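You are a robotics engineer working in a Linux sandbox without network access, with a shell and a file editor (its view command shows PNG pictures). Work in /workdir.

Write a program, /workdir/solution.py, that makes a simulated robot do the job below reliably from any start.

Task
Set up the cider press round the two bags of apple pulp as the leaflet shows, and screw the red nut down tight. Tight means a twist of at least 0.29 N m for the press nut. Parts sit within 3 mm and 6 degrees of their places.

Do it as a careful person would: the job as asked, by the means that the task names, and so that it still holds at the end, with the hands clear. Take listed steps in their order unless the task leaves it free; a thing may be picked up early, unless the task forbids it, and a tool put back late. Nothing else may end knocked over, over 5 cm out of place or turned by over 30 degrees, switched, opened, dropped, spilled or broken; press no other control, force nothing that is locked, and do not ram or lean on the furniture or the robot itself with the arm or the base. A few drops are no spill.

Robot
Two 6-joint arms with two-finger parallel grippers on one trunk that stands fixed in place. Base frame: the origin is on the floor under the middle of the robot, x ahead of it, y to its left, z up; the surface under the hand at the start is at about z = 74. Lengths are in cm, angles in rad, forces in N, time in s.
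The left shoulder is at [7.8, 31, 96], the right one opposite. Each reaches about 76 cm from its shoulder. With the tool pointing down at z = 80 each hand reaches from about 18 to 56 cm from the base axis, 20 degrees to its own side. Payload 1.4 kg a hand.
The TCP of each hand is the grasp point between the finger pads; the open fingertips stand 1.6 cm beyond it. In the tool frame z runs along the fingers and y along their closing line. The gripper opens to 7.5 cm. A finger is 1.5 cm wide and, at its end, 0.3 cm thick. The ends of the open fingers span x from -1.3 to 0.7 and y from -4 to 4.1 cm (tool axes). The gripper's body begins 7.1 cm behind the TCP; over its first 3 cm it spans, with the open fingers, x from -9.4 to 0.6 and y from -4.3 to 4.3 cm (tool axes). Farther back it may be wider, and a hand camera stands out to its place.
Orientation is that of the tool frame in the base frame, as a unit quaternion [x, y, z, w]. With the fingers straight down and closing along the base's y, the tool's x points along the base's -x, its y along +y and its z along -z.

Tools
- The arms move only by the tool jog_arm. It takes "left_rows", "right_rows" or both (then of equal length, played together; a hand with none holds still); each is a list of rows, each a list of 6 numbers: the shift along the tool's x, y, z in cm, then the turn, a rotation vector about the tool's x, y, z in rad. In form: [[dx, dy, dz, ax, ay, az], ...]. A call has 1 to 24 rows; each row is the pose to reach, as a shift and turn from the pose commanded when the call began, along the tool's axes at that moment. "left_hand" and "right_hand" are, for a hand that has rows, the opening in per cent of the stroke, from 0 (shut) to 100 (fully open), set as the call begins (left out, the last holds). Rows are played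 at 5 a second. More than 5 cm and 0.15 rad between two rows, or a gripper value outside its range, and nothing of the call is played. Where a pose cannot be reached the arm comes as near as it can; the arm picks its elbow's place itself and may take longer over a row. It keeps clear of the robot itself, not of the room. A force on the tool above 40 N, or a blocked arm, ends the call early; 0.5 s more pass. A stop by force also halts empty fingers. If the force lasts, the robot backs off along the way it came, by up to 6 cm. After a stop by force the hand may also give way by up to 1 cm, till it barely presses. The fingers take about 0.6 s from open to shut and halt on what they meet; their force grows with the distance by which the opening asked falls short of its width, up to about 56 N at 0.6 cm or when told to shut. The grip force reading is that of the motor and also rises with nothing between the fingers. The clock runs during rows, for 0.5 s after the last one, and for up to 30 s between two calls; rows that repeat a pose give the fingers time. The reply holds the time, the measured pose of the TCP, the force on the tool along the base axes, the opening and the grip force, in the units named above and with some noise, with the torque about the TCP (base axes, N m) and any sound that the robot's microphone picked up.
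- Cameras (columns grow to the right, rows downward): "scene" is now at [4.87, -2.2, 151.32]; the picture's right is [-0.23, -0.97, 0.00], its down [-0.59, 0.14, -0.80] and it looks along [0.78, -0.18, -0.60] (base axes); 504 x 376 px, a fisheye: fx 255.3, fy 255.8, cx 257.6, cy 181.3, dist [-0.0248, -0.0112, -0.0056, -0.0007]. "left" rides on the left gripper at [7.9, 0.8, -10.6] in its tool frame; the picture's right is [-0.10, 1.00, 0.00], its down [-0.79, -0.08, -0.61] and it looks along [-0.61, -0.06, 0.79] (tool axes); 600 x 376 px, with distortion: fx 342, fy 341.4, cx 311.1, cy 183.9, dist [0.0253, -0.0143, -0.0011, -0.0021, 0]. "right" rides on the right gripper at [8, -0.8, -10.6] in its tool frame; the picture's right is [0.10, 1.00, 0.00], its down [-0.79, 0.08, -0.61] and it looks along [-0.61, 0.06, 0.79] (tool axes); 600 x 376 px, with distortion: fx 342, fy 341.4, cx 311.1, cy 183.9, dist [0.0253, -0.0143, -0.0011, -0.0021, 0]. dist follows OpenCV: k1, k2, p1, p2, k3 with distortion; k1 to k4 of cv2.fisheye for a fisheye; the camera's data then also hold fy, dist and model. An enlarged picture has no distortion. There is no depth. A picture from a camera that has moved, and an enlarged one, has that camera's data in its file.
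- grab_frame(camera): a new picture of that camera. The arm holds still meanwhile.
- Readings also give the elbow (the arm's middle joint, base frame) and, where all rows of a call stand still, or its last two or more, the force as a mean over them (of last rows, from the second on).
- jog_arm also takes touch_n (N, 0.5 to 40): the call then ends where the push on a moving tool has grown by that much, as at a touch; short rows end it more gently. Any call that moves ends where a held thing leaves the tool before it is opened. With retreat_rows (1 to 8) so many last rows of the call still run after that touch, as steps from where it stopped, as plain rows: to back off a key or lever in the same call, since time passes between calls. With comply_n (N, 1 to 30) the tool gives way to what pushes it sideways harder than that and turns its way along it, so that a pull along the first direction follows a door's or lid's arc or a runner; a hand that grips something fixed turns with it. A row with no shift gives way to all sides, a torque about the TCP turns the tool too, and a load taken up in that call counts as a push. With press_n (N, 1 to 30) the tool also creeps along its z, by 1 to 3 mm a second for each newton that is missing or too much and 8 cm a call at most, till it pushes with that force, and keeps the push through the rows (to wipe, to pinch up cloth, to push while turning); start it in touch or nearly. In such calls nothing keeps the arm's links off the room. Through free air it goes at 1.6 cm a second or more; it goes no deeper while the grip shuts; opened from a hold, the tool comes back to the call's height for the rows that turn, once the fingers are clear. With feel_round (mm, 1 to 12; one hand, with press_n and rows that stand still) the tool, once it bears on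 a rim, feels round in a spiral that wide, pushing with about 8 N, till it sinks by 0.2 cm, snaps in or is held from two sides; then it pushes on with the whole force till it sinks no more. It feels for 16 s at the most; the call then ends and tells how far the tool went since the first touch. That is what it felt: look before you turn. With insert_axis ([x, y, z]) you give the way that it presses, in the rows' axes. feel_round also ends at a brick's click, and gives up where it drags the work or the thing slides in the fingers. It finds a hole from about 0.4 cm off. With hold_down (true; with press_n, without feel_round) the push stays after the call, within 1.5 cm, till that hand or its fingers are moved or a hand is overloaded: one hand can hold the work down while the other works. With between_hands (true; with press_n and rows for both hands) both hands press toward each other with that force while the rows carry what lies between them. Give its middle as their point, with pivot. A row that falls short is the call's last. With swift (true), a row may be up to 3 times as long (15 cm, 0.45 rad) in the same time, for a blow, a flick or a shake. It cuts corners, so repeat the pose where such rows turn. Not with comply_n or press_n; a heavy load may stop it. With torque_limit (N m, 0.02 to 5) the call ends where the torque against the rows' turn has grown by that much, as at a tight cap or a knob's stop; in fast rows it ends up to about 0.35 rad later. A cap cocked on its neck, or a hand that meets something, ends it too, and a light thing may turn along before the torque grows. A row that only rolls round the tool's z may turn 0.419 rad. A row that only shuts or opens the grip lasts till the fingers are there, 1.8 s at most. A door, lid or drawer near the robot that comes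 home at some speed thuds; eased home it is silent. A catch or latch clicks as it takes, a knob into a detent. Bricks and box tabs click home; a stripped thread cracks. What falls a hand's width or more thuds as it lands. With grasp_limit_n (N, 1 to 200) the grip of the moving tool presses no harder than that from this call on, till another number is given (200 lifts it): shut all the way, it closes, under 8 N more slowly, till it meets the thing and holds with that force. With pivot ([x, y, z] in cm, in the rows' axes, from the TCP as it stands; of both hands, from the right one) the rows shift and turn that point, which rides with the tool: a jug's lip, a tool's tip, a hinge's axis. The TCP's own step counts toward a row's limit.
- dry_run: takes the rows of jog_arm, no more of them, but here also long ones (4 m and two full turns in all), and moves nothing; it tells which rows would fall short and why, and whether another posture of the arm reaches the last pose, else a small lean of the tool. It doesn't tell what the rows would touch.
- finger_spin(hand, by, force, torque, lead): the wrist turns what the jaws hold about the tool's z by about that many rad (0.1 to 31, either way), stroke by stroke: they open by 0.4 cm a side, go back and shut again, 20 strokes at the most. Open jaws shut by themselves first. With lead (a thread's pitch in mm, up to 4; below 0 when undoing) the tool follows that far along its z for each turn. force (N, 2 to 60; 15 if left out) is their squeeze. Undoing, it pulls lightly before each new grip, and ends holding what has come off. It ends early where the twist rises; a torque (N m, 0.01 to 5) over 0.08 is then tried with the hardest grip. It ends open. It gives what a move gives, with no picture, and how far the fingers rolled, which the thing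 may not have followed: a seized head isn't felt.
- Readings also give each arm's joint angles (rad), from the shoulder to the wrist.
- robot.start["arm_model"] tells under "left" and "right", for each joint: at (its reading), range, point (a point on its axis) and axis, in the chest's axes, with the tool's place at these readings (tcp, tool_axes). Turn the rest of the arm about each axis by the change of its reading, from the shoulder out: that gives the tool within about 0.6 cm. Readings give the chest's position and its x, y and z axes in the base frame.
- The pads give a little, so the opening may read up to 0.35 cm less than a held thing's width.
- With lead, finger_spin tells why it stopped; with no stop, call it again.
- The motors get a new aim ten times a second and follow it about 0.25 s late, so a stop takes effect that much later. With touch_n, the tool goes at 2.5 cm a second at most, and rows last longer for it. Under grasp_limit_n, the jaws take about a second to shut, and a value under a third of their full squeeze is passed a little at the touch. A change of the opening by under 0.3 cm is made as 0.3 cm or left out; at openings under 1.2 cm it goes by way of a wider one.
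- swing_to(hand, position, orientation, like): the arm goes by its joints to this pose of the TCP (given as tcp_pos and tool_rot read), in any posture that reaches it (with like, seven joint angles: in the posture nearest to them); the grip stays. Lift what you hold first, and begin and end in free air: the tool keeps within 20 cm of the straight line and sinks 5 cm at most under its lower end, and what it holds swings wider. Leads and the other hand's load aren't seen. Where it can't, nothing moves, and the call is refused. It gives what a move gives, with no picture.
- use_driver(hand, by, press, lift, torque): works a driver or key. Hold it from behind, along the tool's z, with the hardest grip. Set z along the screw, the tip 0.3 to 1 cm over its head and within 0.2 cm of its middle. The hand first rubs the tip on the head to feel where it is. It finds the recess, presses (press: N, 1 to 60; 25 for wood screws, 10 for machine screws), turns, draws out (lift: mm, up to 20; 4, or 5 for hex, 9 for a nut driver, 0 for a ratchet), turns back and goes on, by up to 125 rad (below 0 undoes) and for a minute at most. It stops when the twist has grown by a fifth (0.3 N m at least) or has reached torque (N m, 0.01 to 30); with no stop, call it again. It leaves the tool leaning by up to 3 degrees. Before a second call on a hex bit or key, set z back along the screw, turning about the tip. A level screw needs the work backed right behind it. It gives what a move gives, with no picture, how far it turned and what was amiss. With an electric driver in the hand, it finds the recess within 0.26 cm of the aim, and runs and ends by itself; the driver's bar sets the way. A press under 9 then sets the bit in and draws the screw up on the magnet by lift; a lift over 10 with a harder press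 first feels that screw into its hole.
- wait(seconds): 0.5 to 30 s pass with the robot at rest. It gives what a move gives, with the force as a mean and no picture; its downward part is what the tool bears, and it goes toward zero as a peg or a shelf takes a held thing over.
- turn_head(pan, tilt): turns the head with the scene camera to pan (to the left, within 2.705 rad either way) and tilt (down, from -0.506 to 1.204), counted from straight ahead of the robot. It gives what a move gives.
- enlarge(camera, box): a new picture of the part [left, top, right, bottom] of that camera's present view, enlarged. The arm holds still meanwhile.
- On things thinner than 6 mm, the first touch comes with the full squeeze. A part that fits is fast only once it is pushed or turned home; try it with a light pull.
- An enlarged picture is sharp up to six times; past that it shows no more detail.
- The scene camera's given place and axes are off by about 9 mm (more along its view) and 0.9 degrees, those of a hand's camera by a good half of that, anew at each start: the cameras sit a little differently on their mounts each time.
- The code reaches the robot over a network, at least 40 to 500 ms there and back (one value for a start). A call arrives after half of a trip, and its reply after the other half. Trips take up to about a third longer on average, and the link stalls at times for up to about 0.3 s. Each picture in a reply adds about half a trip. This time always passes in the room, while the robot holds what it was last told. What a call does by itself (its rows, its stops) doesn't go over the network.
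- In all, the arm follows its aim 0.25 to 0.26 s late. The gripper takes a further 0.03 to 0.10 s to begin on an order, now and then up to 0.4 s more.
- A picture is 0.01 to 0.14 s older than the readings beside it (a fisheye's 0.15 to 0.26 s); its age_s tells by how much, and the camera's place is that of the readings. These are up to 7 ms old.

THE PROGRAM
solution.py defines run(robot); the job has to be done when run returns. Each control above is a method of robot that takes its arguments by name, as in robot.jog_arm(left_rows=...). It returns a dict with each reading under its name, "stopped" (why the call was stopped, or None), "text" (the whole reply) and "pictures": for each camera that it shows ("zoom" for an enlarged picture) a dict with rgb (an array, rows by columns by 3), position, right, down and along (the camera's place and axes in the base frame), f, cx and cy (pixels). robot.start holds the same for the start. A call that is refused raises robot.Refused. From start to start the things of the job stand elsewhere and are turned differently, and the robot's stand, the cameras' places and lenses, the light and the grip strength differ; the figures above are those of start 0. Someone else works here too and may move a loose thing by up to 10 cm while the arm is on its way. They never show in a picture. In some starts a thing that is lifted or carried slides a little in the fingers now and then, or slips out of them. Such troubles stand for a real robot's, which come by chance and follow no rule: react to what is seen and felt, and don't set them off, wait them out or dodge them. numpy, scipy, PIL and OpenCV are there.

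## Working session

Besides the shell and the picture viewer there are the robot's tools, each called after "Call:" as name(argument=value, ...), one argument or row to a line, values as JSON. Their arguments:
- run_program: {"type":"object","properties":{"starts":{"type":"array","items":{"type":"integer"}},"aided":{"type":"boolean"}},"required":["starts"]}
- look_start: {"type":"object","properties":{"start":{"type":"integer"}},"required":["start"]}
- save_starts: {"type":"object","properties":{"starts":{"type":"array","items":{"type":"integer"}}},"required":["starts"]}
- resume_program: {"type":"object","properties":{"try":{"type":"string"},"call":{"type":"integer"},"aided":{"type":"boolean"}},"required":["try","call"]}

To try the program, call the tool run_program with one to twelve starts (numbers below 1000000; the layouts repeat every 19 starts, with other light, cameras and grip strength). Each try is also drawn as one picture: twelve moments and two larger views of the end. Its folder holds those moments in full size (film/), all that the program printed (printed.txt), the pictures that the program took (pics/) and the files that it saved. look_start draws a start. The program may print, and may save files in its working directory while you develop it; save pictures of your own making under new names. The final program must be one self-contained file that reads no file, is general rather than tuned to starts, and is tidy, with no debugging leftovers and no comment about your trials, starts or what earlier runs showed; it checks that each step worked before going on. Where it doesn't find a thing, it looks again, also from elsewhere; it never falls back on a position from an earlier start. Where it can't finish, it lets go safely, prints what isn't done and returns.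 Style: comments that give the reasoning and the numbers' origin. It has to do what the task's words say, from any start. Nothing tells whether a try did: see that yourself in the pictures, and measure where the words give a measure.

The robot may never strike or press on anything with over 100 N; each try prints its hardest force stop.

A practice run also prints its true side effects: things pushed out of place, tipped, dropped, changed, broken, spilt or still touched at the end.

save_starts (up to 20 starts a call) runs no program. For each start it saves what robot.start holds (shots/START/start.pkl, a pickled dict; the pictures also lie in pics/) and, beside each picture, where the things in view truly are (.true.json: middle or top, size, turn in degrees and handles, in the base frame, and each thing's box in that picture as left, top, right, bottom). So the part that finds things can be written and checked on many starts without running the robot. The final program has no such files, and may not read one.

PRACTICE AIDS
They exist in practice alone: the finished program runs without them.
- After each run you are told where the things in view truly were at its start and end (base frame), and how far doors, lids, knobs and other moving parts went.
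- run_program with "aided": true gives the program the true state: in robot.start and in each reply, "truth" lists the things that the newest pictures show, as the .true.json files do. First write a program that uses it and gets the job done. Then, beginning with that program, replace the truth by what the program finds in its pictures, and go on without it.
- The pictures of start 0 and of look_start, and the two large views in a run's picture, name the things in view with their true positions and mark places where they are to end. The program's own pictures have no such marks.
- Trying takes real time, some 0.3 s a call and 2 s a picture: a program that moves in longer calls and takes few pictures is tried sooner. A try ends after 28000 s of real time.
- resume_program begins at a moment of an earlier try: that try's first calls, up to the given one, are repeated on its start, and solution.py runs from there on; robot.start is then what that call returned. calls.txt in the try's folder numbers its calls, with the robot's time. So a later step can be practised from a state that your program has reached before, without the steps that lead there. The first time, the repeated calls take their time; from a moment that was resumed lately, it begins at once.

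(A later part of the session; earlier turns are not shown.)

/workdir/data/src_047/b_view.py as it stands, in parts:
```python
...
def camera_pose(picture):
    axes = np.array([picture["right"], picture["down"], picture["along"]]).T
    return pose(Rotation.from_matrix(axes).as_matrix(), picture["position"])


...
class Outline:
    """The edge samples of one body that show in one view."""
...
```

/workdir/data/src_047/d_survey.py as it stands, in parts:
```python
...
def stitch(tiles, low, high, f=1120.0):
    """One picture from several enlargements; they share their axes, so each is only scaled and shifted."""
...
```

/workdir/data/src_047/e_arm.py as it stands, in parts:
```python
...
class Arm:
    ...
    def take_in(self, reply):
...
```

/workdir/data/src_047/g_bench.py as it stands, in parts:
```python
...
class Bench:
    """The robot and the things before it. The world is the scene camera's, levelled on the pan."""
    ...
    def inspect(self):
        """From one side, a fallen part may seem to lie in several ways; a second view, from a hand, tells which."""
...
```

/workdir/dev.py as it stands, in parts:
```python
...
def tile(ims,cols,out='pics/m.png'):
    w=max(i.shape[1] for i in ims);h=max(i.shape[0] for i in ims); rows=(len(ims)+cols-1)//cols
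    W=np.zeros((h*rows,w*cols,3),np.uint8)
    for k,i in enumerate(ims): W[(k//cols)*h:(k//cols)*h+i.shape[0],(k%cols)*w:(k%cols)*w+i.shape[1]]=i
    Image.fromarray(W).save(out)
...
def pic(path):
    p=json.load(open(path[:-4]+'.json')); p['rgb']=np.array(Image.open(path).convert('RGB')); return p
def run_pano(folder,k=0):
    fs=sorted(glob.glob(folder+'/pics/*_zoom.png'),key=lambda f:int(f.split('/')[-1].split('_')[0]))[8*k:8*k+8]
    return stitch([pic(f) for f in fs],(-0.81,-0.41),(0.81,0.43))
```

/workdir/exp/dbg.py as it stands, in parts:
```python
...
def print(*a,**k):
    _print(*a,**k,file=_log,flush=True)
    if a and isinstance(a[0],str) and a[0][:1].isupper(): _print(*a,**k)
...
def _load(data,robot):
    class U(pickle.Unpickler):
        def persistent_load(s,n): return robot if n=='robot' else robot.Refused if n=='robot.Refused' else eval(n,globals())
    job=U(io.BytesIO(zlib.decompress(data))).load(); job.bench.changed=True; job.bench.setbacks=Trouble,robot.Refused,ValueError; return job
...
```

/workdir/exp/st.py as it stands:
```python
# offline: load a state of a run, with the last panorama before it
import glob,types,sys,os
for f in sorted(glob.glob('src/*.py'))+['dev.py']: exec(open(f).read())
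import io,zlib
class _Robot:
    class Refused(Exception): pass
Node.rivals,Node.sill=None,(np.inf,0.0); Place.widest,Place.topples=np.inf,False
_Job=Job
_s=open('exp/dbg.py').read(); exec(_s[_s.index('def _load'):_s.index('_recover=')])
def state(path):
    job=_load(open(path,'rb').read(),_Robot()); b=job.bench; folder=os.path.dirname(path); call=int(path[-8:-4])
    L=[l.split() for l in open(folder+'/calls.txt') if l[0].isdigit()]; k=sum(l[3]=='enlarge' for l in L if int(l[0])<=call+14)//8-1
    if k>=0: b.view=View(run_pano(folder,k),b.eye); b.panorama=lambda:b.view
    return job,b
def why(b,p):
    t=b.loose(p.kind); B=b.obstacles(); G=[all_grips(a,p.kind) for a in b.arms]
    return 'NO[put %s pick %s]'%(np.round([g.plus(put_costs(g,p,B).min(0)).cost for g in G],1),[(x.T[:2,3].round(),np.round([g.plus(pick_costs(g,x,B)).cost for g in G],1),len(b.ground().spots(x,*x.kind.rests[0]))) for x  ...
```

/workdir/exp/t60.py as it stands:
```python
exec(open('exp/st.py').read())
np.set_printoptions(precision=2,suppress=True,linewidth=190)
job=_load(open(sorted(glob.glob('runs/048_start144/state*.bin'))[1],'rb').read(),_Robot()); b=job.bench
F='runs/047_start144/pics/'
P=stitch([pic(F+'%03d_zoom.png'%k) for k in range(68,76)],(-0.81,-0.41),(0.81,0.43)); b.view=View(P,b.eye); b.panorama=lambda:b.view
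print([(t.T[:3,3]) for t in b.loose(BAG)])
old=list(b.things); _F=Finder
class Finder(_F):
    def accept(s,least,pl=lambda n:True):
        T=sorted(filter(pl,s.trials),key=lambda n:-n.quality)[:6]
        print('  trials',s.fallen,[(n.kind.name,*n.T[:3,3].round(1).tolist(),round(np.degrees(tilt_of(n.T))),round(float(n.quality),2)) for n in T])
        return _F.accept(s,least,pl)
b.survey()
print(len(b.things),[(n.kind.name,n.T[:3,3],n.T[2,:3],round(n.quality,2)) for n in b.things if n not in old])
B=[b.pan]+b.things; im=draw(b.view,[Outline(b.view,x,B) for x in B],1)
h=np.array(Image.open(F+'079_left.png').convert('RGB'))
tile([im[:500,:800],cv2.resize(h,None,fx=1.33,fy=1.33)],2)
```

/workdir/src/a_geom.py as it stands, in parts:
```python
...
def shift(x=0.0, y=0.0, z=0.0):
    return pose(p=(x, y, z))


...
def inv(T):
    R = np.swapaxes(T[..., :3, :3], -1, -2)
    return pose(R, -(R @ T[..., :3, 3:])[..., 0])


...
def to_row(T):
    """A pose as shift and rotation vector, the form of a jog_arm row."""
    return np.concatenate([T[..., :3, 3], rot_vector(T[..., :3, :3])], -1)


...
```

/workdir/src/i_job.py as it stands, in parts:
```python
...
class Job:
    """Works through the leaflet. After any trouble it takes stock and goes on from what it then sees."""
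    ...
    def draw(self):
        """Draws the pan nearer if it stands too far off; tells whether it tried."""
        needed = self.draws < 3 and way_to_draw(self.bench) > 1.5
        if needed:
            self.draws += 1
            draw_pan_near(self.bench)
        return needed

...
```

View /workdir/pics/m.png

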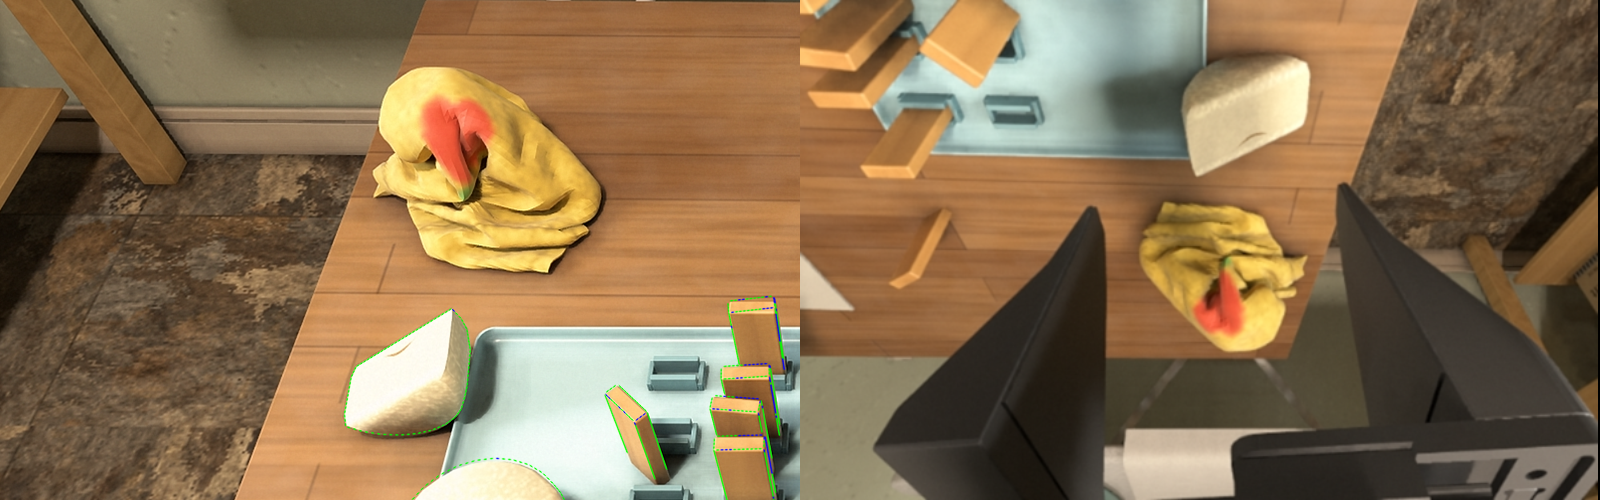

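```bash
cd /workdir; export OMP_NUM_THREADS=1 OPENBLAS_NUM_THREADS=1; cat >> exp/t60.py <<'E'
def at(arm,name,width=7.5):
    p=pic(F+name); T=camera_pose(p)@inv(arm.mount); n=arm.name
    arm.take_in({n+'_tool_rot':Rotation.from_matrix(T[:3,:3]).as_quat(),n+'_tcp_pos':T[:3,3],n+'_gripper_width':width,n+'_force':[0,0,0],n+'_moment':[0,0,0]}); return p
Bench.note=lambda *a:0
ims=[]
_look=Bench.look
def look(s,arm,views,focus=None,prior=None):
    h=arm.hand.T; r=_look(s,arm,views,focus,prior); print('look',r,to_row(inv(h)@arm.hand.T),focus and (focus.T[:3,3],focus.T[2,:3]))
    B=[s.pan]+s.things+arm.parts; ims.append(draw(views[0],[Outline(views[0],x,B) for x in B],1.3)); return r
Bench.look=look
b.peer=lambda arm,*a:at(arm,'079_left.png')
b.inspect(); print(len(b.things)); tile(ims,2)
E
python3 exp/t60.py; cat src/b_view.py | sed -n 1,312p | grep -n "def \|class " 
```

```text
[array([54.44, 29.49, 77.65]), array([42.69, 28.74, 77.65])]
  trials False [('bag', 20.2, 40.1, 77.6, 0, 0.31), ('bag', 32.6, 52.3, 77.6, 0, 0.27), ('bag', 75.9, -19.8, 77.6, 0, 0.27), ('bag', 38.1, 52.3, 77.6, 0, 0.26), ('bag', 75.2, -28.9, 77.6, 0, 0.23), ('bag', 20.2, -44.7, 77.6, 0, 0.23)]
  trials False []
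  trials True [('bag', 54.4, 37.2, 76.9, 90, 0.74), ('bag', 52.7, 36.0, 78.9, 27, 0.63), ('bag', 36.6, 9.8, 77.5, 83, 0.4), ('bag', 38.7, -46.0, 80.7, 84, 0.34), ('bag', 34.2, 9.5, 80.0, 95, 0.3), ('bag', 37.7, -42.9, 80.8, 43, 0.28)]
20 [('bag', array([54.41, 37.25, 76.89]), array([-0.52, -0.86,  0.01]), np.float64(0.74))]
look (0.0, np.float64(0.9494163424124513)) [-0.15 -0.22 -0.09  0.01 -0.   -0.  ] None
look (np.float64(0.9247311827956989), np.float64(0.953125)) [ 0.03 -0.01  0.04  0.    0.   -0.  ] (array([54.67, 37.29, 76.92]), array([-0.51, -0.86, -0.01]))
20
10:def camera_pose(picture):
15:def sample(image, uv):
23:class View:
26:    def __init__(self, picture, camera):
40:    def _find_edges(self):
63:    def distances(self):
73:    def colours(self):
86:    def without(self, claimed):
93:    def frozen(self):
100:    def pixel(self, uv):
104:    def edge_distance(self, uv, normals):
108:    def in_picture(self, p):
113:    def project(self, points):
116:    def rays(self, uv):
120:    def on_level(self, uv, z):
125:    def inside(self, uv, margin=3):
129:    def first_hit(self, rays, bodies):
139:class Outline:
142:    def __init__(self, view, body, blockers, clip=True):
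158:    def update(self):
187:    def motion(self, node):
194:    def match(self, window):
214:    def found(self):
224:def spread(shift_cm, turn_deg, T=np.eye(4), pivot=None):
237:def root(covariance):
243:def search(outlines, node, prior, tries=1500):
275:def refine(outlines, priors, means=None, windows=(3.0, 2.0, 1.5, 1.2, 1.0)):
309:def agreement(outlines):
```

View /workdir/pics/m.png

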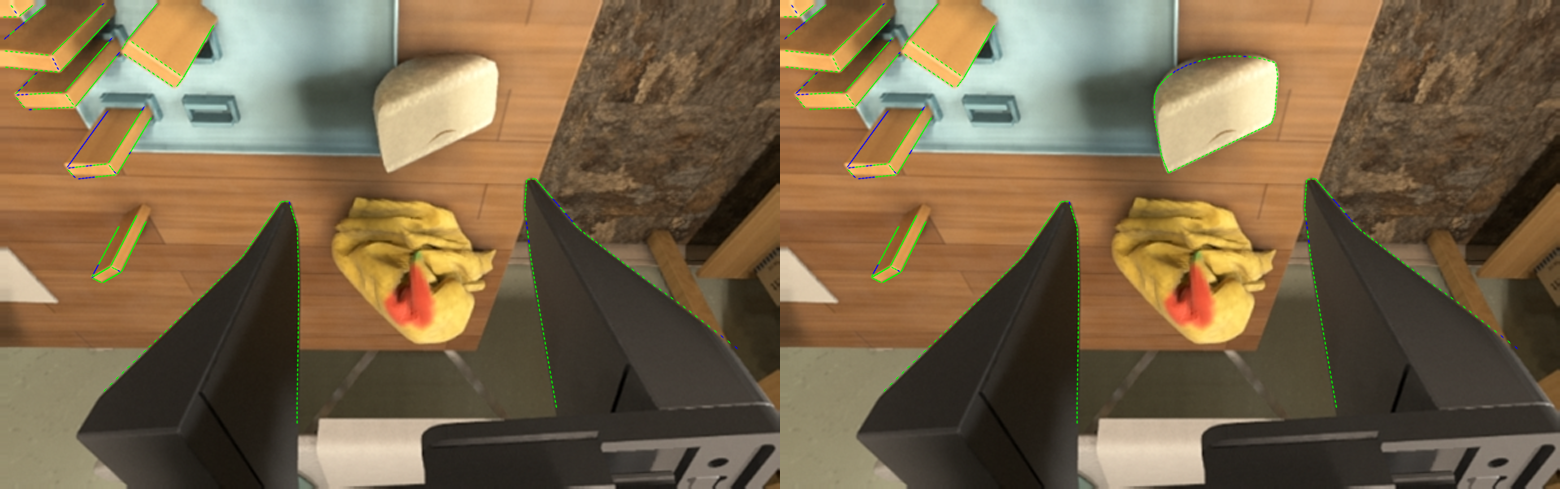

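```bash
cd /workdir; export OMP_NUM_THREADS=1 OPENBLAS_NUM_THREADS=1; sed -n 139,312p src/b_view.py; sed -n 268,300p src/d_survey.py; diff runs/047_start144/solution.py data/final_047.py | head; python3 mont.py pics/m.png 4 0.66 runs/047_start144/pics/{079_left,082_left,092_left,124_left,248_left,251_left,260_left,131_left}.png
```

```text
class Outline:
    """The edge samples of one body that show in one view."""

    def __init__(self, view, body, blockers, clip=True):
        self.view, self.body, self.blockers = view, body, blockers
        self.index = np.arange(len(body.shape.edges))
        keep = self.update() & (view.inside(self.uv) | (not clip))
        if body.kind and body.kind.sunk:
            keep &= self.points[:, 2] > body.kind.sunk * (abs(body.world[2, 2]) > 0.9)
        if keep.any():
            # The solids have sharp edges, which stand 0.41 radii proud of rounded ones. The test
            # is made outside them, so that no edge hides behind its own faces.
            proud = 0.05 + 0.45 * np.minimum(body.shape.edges[:, 12:13], 1.0)
            rays = (self.points + proud * self.outward - view.camera.world[:3, 3])[keep]
            reach, _ = view.first_hit(rays, blockers)
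            keep[keep] = reach > 1 - 0.1 / np.linalg.norm(rays, axis=1)
        self.index = self.index[keep]
        self.update()

    def update(self):
        """Projects the samples anew; returns which of them face the camera."""
        view, T, E = self.view, self.body.world, self.body.shape.edges[self.index]
        camera = view.camera.world
        axis = apply(T, E[:, :3])
        along, face_a, face_b = (E[:, k:k + 3] @ T[:3, :3].T for k in (3, 6, 9))
        sight = unit(axis - camera[:3, 3])
        radius = E[:, 12:13]
        lean = radius[:, 0] / np.linalg.norm(axis - camera[:3, 3], axis=1)
        front_a, front_b = dot(face_a, sight) < -lean, dot(face_b, sight) < -lean
        self.silhouette = front_a != front_b
        middle, across = unit(face_a + face_b), np.cross(along, sight)
        side = unit(across) * np.sign(dot(across, middle))[:, None]
        self.outward = np.where(self.silhouette[:, None], side, middle)
        self.points = axis + radius * self.outward
        p = apply(inv(camera), self.points)
        depth = np.maximum(p[:, 2:], 1e-3)
        self.uv = p[:, :2] / depth * view.f + view.centre
        # slope: pixels moved for each cm that a point moves in the world
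        self.slope = (camera[:3, :2].T - (p[:, :2] / depth)[..., None] * camera[:3, 2]) \
            * (view.f / depth)[..., None]
        tangent = unit(dot(self.slope, along[:, None]))
        self.normals = tangent[:, ::-1] * [1, -1]
        away = np.where(self.silhouette[:, None], side, face_b)
        self.normals *= np.where(dot(self.normals, dot(self.slope, away[:, None])) < 0, -1, 1)[:, None]
        self.shade = E[:, 14]
        seen = self.silhouette | (front_a & front_b & (E[:, 13] > 0))
        return seen & (p[:, 2] > 2) & (np.linalg.norm(across, axis=1) > 0.25)

    def motion(self, node):
        """Pixels that each sample moves for a small shift and turn of a node, in its own axes."""
        sign = int(self.body.rides_on(node)) - int(self.view.camera.rides_on(node))
        T = node.world
        lever = np.cross((self.points - T[:3, 3])[:, None], self.slope)
        return sign * np.concatenate([self.slope @ T[:3, :3], lever @ T[:3, :3]], -1)

    def match(self, window):
        """The offset (px) along each normal to the best edge within about `window`, and its weight."""
        view = self.view
        steps = np.arange(-np.ceil(2 * window + 1), np.ceil(2 * window + 1) + 0.1, 0.5)
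        uv = self.uv[:, None] + self.normals[:, None] * steps[:, None]
        dx, dy = sample(view.dx, uv), sample(view.dy, uv)
        nx, ny = self.normals[:, 0, None, None], self.normals[:, 1, None, None]
        rise = dx * nx + dy * ny
        across = np.linalg.norm(rise, axis=-1)
        along = np.linalg.norm(dx * ny - dy * nx, axis=-1)
        before, here, after = across[:, :-2], across[:, 1:-1], across[:, 2:]
        peak = (here >= before) & (here > after) & (here > view.floor) & (along[:, 1:-1] < 0.6 * here)
        # Shade is judged in green, in which steel and the red pan differ most.
        peak &= (rise[:, 1:-1, 0] - rise[:, 1:-1, 2] * 2 / 3) * self.shade[:, None] <= 0
        merit = peak * here / (here + 3 * view.floor) * np.exp(-0.5 * (steps[1:-1] / window) ** 2)
        rows, best = np.arange(len(uv)), merit.argmax(1)
        a, b, c = before[rows, best], here[rows, best], after[rows, best]
        offset = steps[1:-1][best] + 0.25 * ((a - c) / np.minimum(a - 2 * b + c, -1e-9)).clip(-1, 1)
        return offset, peak[rows, best] * b / (b + view.floor)

    def found(self):
        """Which samples have an edge of the picture right on them."""
        if not len(self.index):
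            return np.zeros(0, bool)
        scale = np.linalg.norm(self.slope, axis=-1).mean()
        within = 1.5 + min(1.5, scale * self.body.kind.uneven) if self.body.kind else 1.5
        offset, weight = self.match(within)
        return (weight > 0) & (np.abs(offset) < within)


def spread(shift_cm, turn_deg, T=np.eye(4), pivot=None):
    """A prior: how far a node may be off, along and about its own axes (one sigma).

    With the node's pose T in some frame given, the numbers are meant along that frame's
    axes instead, and with a pivot, the turns are about that point of the frame.
    """
    sigmas = np.r_[np.ones(3) * shift_cm, rad(np.ones(3) * turn_deg)]
    motions = np.eye(6)
    if pivot is not None:
        motions[:3, 3:] = np.cross(np.eye(3), T[:3, 3] - pivot).T
    return (np.kron(np.eye(2), T[:3, :3].T) @ motions * sigmas)[:, sigmas > 0]


def root(covariance):
    """The spread that has this covariance."""
    values, vectors = np.linalg.eigh(covariance)
    return (vectors * np.sqrt(values.clip(0)))[:, values > 1e-10]


def search(outlines, node, prior, tries=1500):
    """Moves a node to where its outlines best lie on edges, anywhere within the prior.

    Random poses are scored, the best kept and varied, with ever less slack.
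    """
    outlines = [o for o in outlines if len(o.index)]
    total = sum(len(o.index) for o in outlines)
    if total < 8:
        return
    rng = np.random.default_rng(0)
    thin = max(1, round(total / 250))
    motions = [(o.motion(node)[::thin] @ prior).astype(np.float32) for o in outlines]
    pixels = np.sqrt(np.mean(np.concatenate(motions) ** 2) * 2 * prior.shape[1])
    best, scale = np.zeros((1, prior.shape[1])), 1.2
    while True:
        slack = max(1.2, 0.22 * scale * pixels)
        tried = best[rng.integers(len(best), size=tries)] + scale * rng.normal(size=(tries, prior.shape[1]))
        tried = np.r_[best, tried].astype(np.float32)
        score = np.zeros(len(tried))
        for o, motion in zip(outlines, motions):
            uv = o.uv[::thin].astype(np.float32) + np.tensordot(tried, motion, (1, 2))
            score += (1 / (1 + (o.view.edge_distance(uv, o.normals[::thin]) / slack) ** 2)).sum(1)
        score = score * thin / total - 0.004 * (tried ** 2).sum(1)
        best = tried[np.argsort(-score)[:40]]
        if scale * pixels < 1.5:
            break
        scale *= 0.62
    node.T = node.T @ from_row(prior @ best[0])
    for o in outlines:
        o.update()


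def refine(outlines, priors, means=None, windows=(3.0, 2.0, 1.5, 1.2, 1.0)):
    """Least-squares fit of several nodes at once; returns each node's remaining covariance.

    priors maps a node to its spread, means to the pose about which that spread holds.
    """
    outlines = [o for o in outlines if len(o.index)]
    nodes = list(priors)
    ends = np.cumsum([priors[n].shape[1] for n in nodes])
    state = np.concatenate([np.linalg.pinv(priors[n]) @ to_row(inv((means or {}).get(n, n.T)) @ n.T)
                            for n in nodes])
    for window in windows:
        information, pull = np.eye(len(state)), -state
        for o in outlines:
            offset, weight = o.match(window)
            # Neighbouring samples share their errors, so each counts as if good to 1.5 px only.
            weight = weight / (1 + (offset / (0.7 * window)) ** 2) ** 2 / 1.5 ** 2
            J = np.hstack([dot(np.swapaxes(o.motion(n) @ priors[n], 1, 2), o.normals[:, None])
                           for n in nodes])
            # Blur and glare swell or shrink a whole outline by about 0.5 px; that must not pass for nearness.
            swell = weight * o.silhouette
            weighted = J * weight[:, None] - np.outer(swell, swell @ J) / (swell.sum() + 1 / 0.5 ** 2)
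            information += weighted.T @ J
            pull += weighted.T @ offset
        step = np.linalg.solve(information, pull)
        state = state + step
        for node, part in zip(nodes, np.split(step, ends[:-1])):
            node.T = node.T @ from_row(priors[node] @ part)
        for o in outlines:
            o.update()
    covariance = np.linalg.inv(information)
    return {n: priors[n] @ covariance[b - priors[n].shape[1]:b, b - priors[n].shape[1]:b] @ priors[n].T
            for n, b in zip(nodes, ends)}


def agreement(outlines):
    """The share of the samples that lie on an edge, and how many samples there are."""
    found = np.concatenate([o.found() for o in outlines] + [np.zeros(0, bool)])
    return (found.mean() if len(found) else 0.0), len(found)
            others = [body for body in self.known if body is not node]
            if self.fallen or node.kind is STAVE:
                best_turn(view, node, others, self.prior(node), self.turns)
            land(view, node, level_under(view, node, others), others * self.fallen)
            # One view tells the distance only by what the part stands on; a fallen one may lie on a rim or a holder.
            sight = node.T[:3, :3].T @ unit(node.T[:3, 3] - view.camera.world[:3, 3])
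            lean, depth = (5, 0.8) if self.fallen else (0.3, 0.2)
            node.doubt = np.c_[spread((0.15, 0.15, 0.05), (lean, lean, 4), node.T), depth * np.r_[sight, 0, 0, 0]]
        return found


def face_pan(view, pan, others):
    """The ten slots look alike, so only the tab and the spout tell which way the pan faces."""
    start, counts = pan.T, []
    for T in ring(36):
        pan.T = start @ T
        outline = Outline(view, pan, list(others) + [pan])
        counts.append((outline.found() & (np.abs(PAN.shape.edges[outline.index, 1]) > 11.4)).sum())
    counts[0] += 3      # a draw leaves it as it was
    pan.T = start @ ring(36)[np.argmax(counts)]


def find_pan(view, pan, others, level_camera):
    """Moves the pan, with what is in it, to the largest red patch; tells whether its outline fits there."""
    red = view.colours["red"].reshape(view.size[::-1]).astype(np.uint8)
    red = cv2.morphologyEx(red, cv2.MORPH_CLOSE, np.ones((15, 15)))
    count, labels, stats, _ = cv2.connectedComponentsWithStats(red)
    if count < 2:
        return False
    uv = np.argwhere(labels == 1 + stats[1:, cv2.CC_STAT_AREA].argmax())[::7, ::-1]
    ground = view.on_level(uv.astype(float), TABLE + 4.5)[:, :2]
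    middle = (ground.min(0) + ground.max(0)) / 2
    poses = scan(view, PAN, PAN.all_round([(np.eye(4), 36)]), middle + [[-7], [7]], TABLE, 1)
```

View /workdir/pics/m.png

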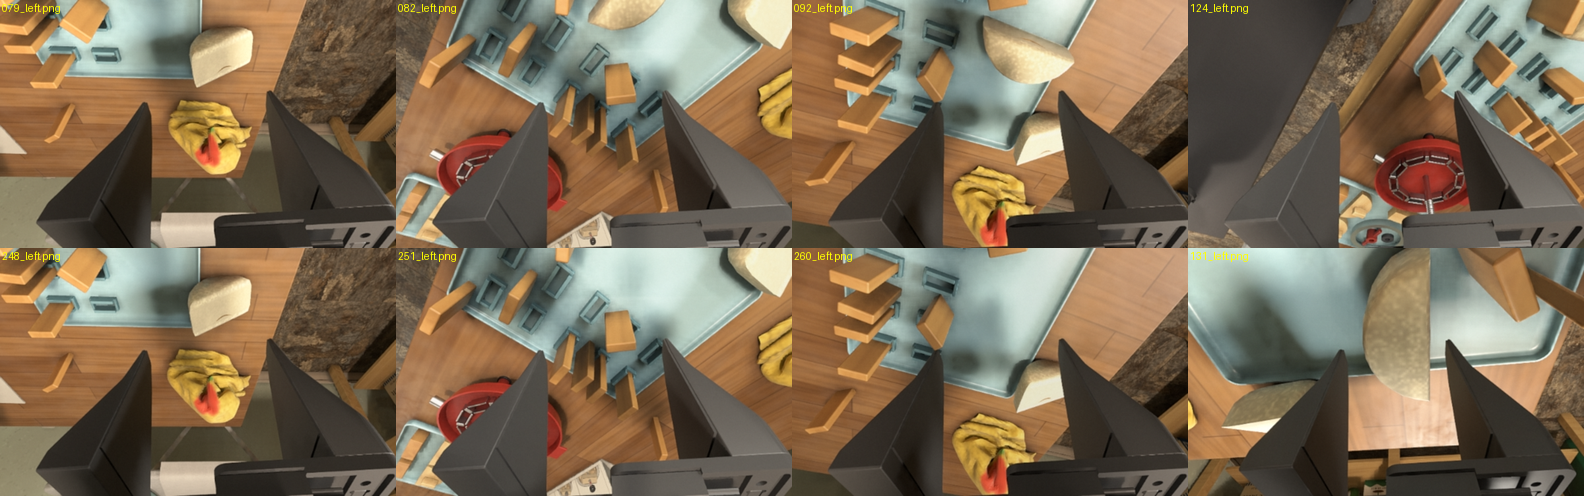

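```bash
cd /workdir; export OMP_NUM_THREADS=1 OPENBLAS_NUM_THREADS=1; sed -n '48,54p;62,65p' runs/047_start144/calls.txt | cut -c1-250; cat > exp/t61.py <<'E'
exec(open('exp/st.py').read())
np.set_printoptions(precision=2,suppress=True,linewidth=190)
F='runs/047_start144/pics/'
def at(arm,name,width=7.5):
    p=pic(F+name); T=camera_pose(p)@inv(arm.mount); n=arm.name
    arm.take_in({n+'_tool_rot':Rotation.from_matrix(T[:3,:3]).as_quat(),n+'_tcp_pos':T[:3,3],n+'_gripper_width':width,n+'_force':[0,0,0],n+'_moment':[0,0,0]}); return p
job=Job.__new__(Job)
job=_load(open('runs/048_start144/state0037.bin','rb').read(),_Robot()); b=job.bench; arm=b.arms[0]
for n in ('079_left.png','248_left.png','124_left.png'):
    at(arm,n); print(n,[(arm.hand.T@shift(-5,0,k))[:3,3] for k in (24,21,18)])
P0=stitch([pic(F+'%03d_zoom.png'%k) for k in range(7,15)],(-0.81,-0.41),(0.81,0.43))
P1=run_pano('runs/048_start144',0)
print(camera_pose(P0),camera_pose(P1),b.eye.T)
print(np.abs(P0['rgb'].astype(int)-P1['rgb']).mean())
E
python3 exp/t61.py
```

```text
48 119.3 s jog_arm
49 122.2 s jog_arm
50 123.6 s jog_arm
51 125.5 s jog_arm
52 130.4 s jog_arm
53 131.2 s swing_to
54 131.2 s enlarge
62 165.1 s jog_arm
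63 166.4 s wait
64 166.4 s grab_frame
65 170.5 s jog_arm
079_left.png [array([52.82, 36.34, 78.92]), array([52.19, 36.25, 81.86]), array([51.57, 36.17, 84.79])]
248_left.png [array([52.72, 36.58, 78.79]), array([52.11, 36.49, 81.72]), array([51.5 , 36.4 , 84.66])]
124_left.png [array([24.54,  7.97, 75.07]), array([24.56,  7.96, 78.07]), array([24.58,  7.95, 81.07])]
[[  0.    -0.84   0.54   3.07]
 [ -1.    -0.     0.     0.01]
 [  0.    -0.54  -0.84 148.21]
 [  0.     0.     0.     1.  ]] [[  0.    -0.84   0.54   3.06]
 [ -1.    -0.     0.     0.01]
 [ -0.    -0.54  -0.84 148.2 ]
 [  0.     0.     0.     1.  ]] [[  0.    -0.85   0.53   3.06]
 [ -1.    -0.    -0.     0.01]
 [  0.    -0.53  -0.85 147.17]
 [  0.     0.     0.     1.  ]]
7.389861825663425
```

```bash
cd /workdir; export OMP_NUM_THREADS=1 OPENBLAS_NUM_THREADS=1; ls runs/047_start145/pics | grep png | sort -n | tail -60 | tr '\n' ' '; tail -3 runs/047_start145/calls.txt; cat > exp/t62.py <<'E'
exec(open('exp/st.py').read())
np.set_printoptions(precision=2,suppress=True,linewidth=190)
F='runs/047_start145/pics/'
fs=sorted(glob.glob(F+'*_zoom.png'),key=lambda f:int(f.split('/')[-1].split('_')[0]))
P=stitch([pic(f) for f in fs[-8:]],(-0.81,-0.41),(0.81,0.43))
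hs=sorted(glob.glob(F+'*_right.png'),key=lambda f:int(f.split('/')[-1].split('_')[0]))[-3:]
print(hs)
tile([cv2.resize(P['rgb'],None,fx=0.66,fy=0.66)]+[cv2.resize(pic(h)['rgb'],None,fx=1.6,fy=1.6) for h in hs],2)
E
python3 exp/t62.py
```

```text
929_right.png 930_zoom.png 933_right.png 934_zoom.png 946_right.png 947_zoom.png 954_right.png 955_zoom.png 958_zoom.png 961_right.png 963_right.png 976_right.png 977_zoom.png 979_right.png 980_zoom.png 1004_right.png 1005_zoom.png 1011_right.png 1014_right.png 1024_right.png 1025_zoom.png 1027_right.png 1028_zoom.png 1053_right.png 1054_zoom.png 1057_right.png 1059_right.png 1070_zoom.png 1071_zoom.png 1072_zoom.png 1073_zoom.png 1074_zoom.png 1075_zoom.png 1076_zoom.png 1077_zoom.png 1081_right.png 1083_zoom.png 1084_zoom.png 1085_zoom.png 1086_zoom.png 1087_zoom.png 1088_zoom.png 1089_zoom.png 1090_zoom.png 1091_zoom.png 1092_zoom.png 1093_zoom.png 1094_zoom.png 1095_zoom.png 1096_zoom.png 1097_zoom.png 1098_zoom.png 1099_zoom.png 1100_zoom.png 1101_zoom.png 1102_zoom.png 1103_zoom.png 1104_zoom.png 1105_zoom.png 1106_zoom.png 1046 1664.2 s enlarge
1047 1664.3 s enlarge
1048 1664.4 s enlarge
['runs/047_start145/pics/1057_right.png', 'runs/047_start145/pics/1059_right.png', 'runs/047_start145/pics/1081_right.png']
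```

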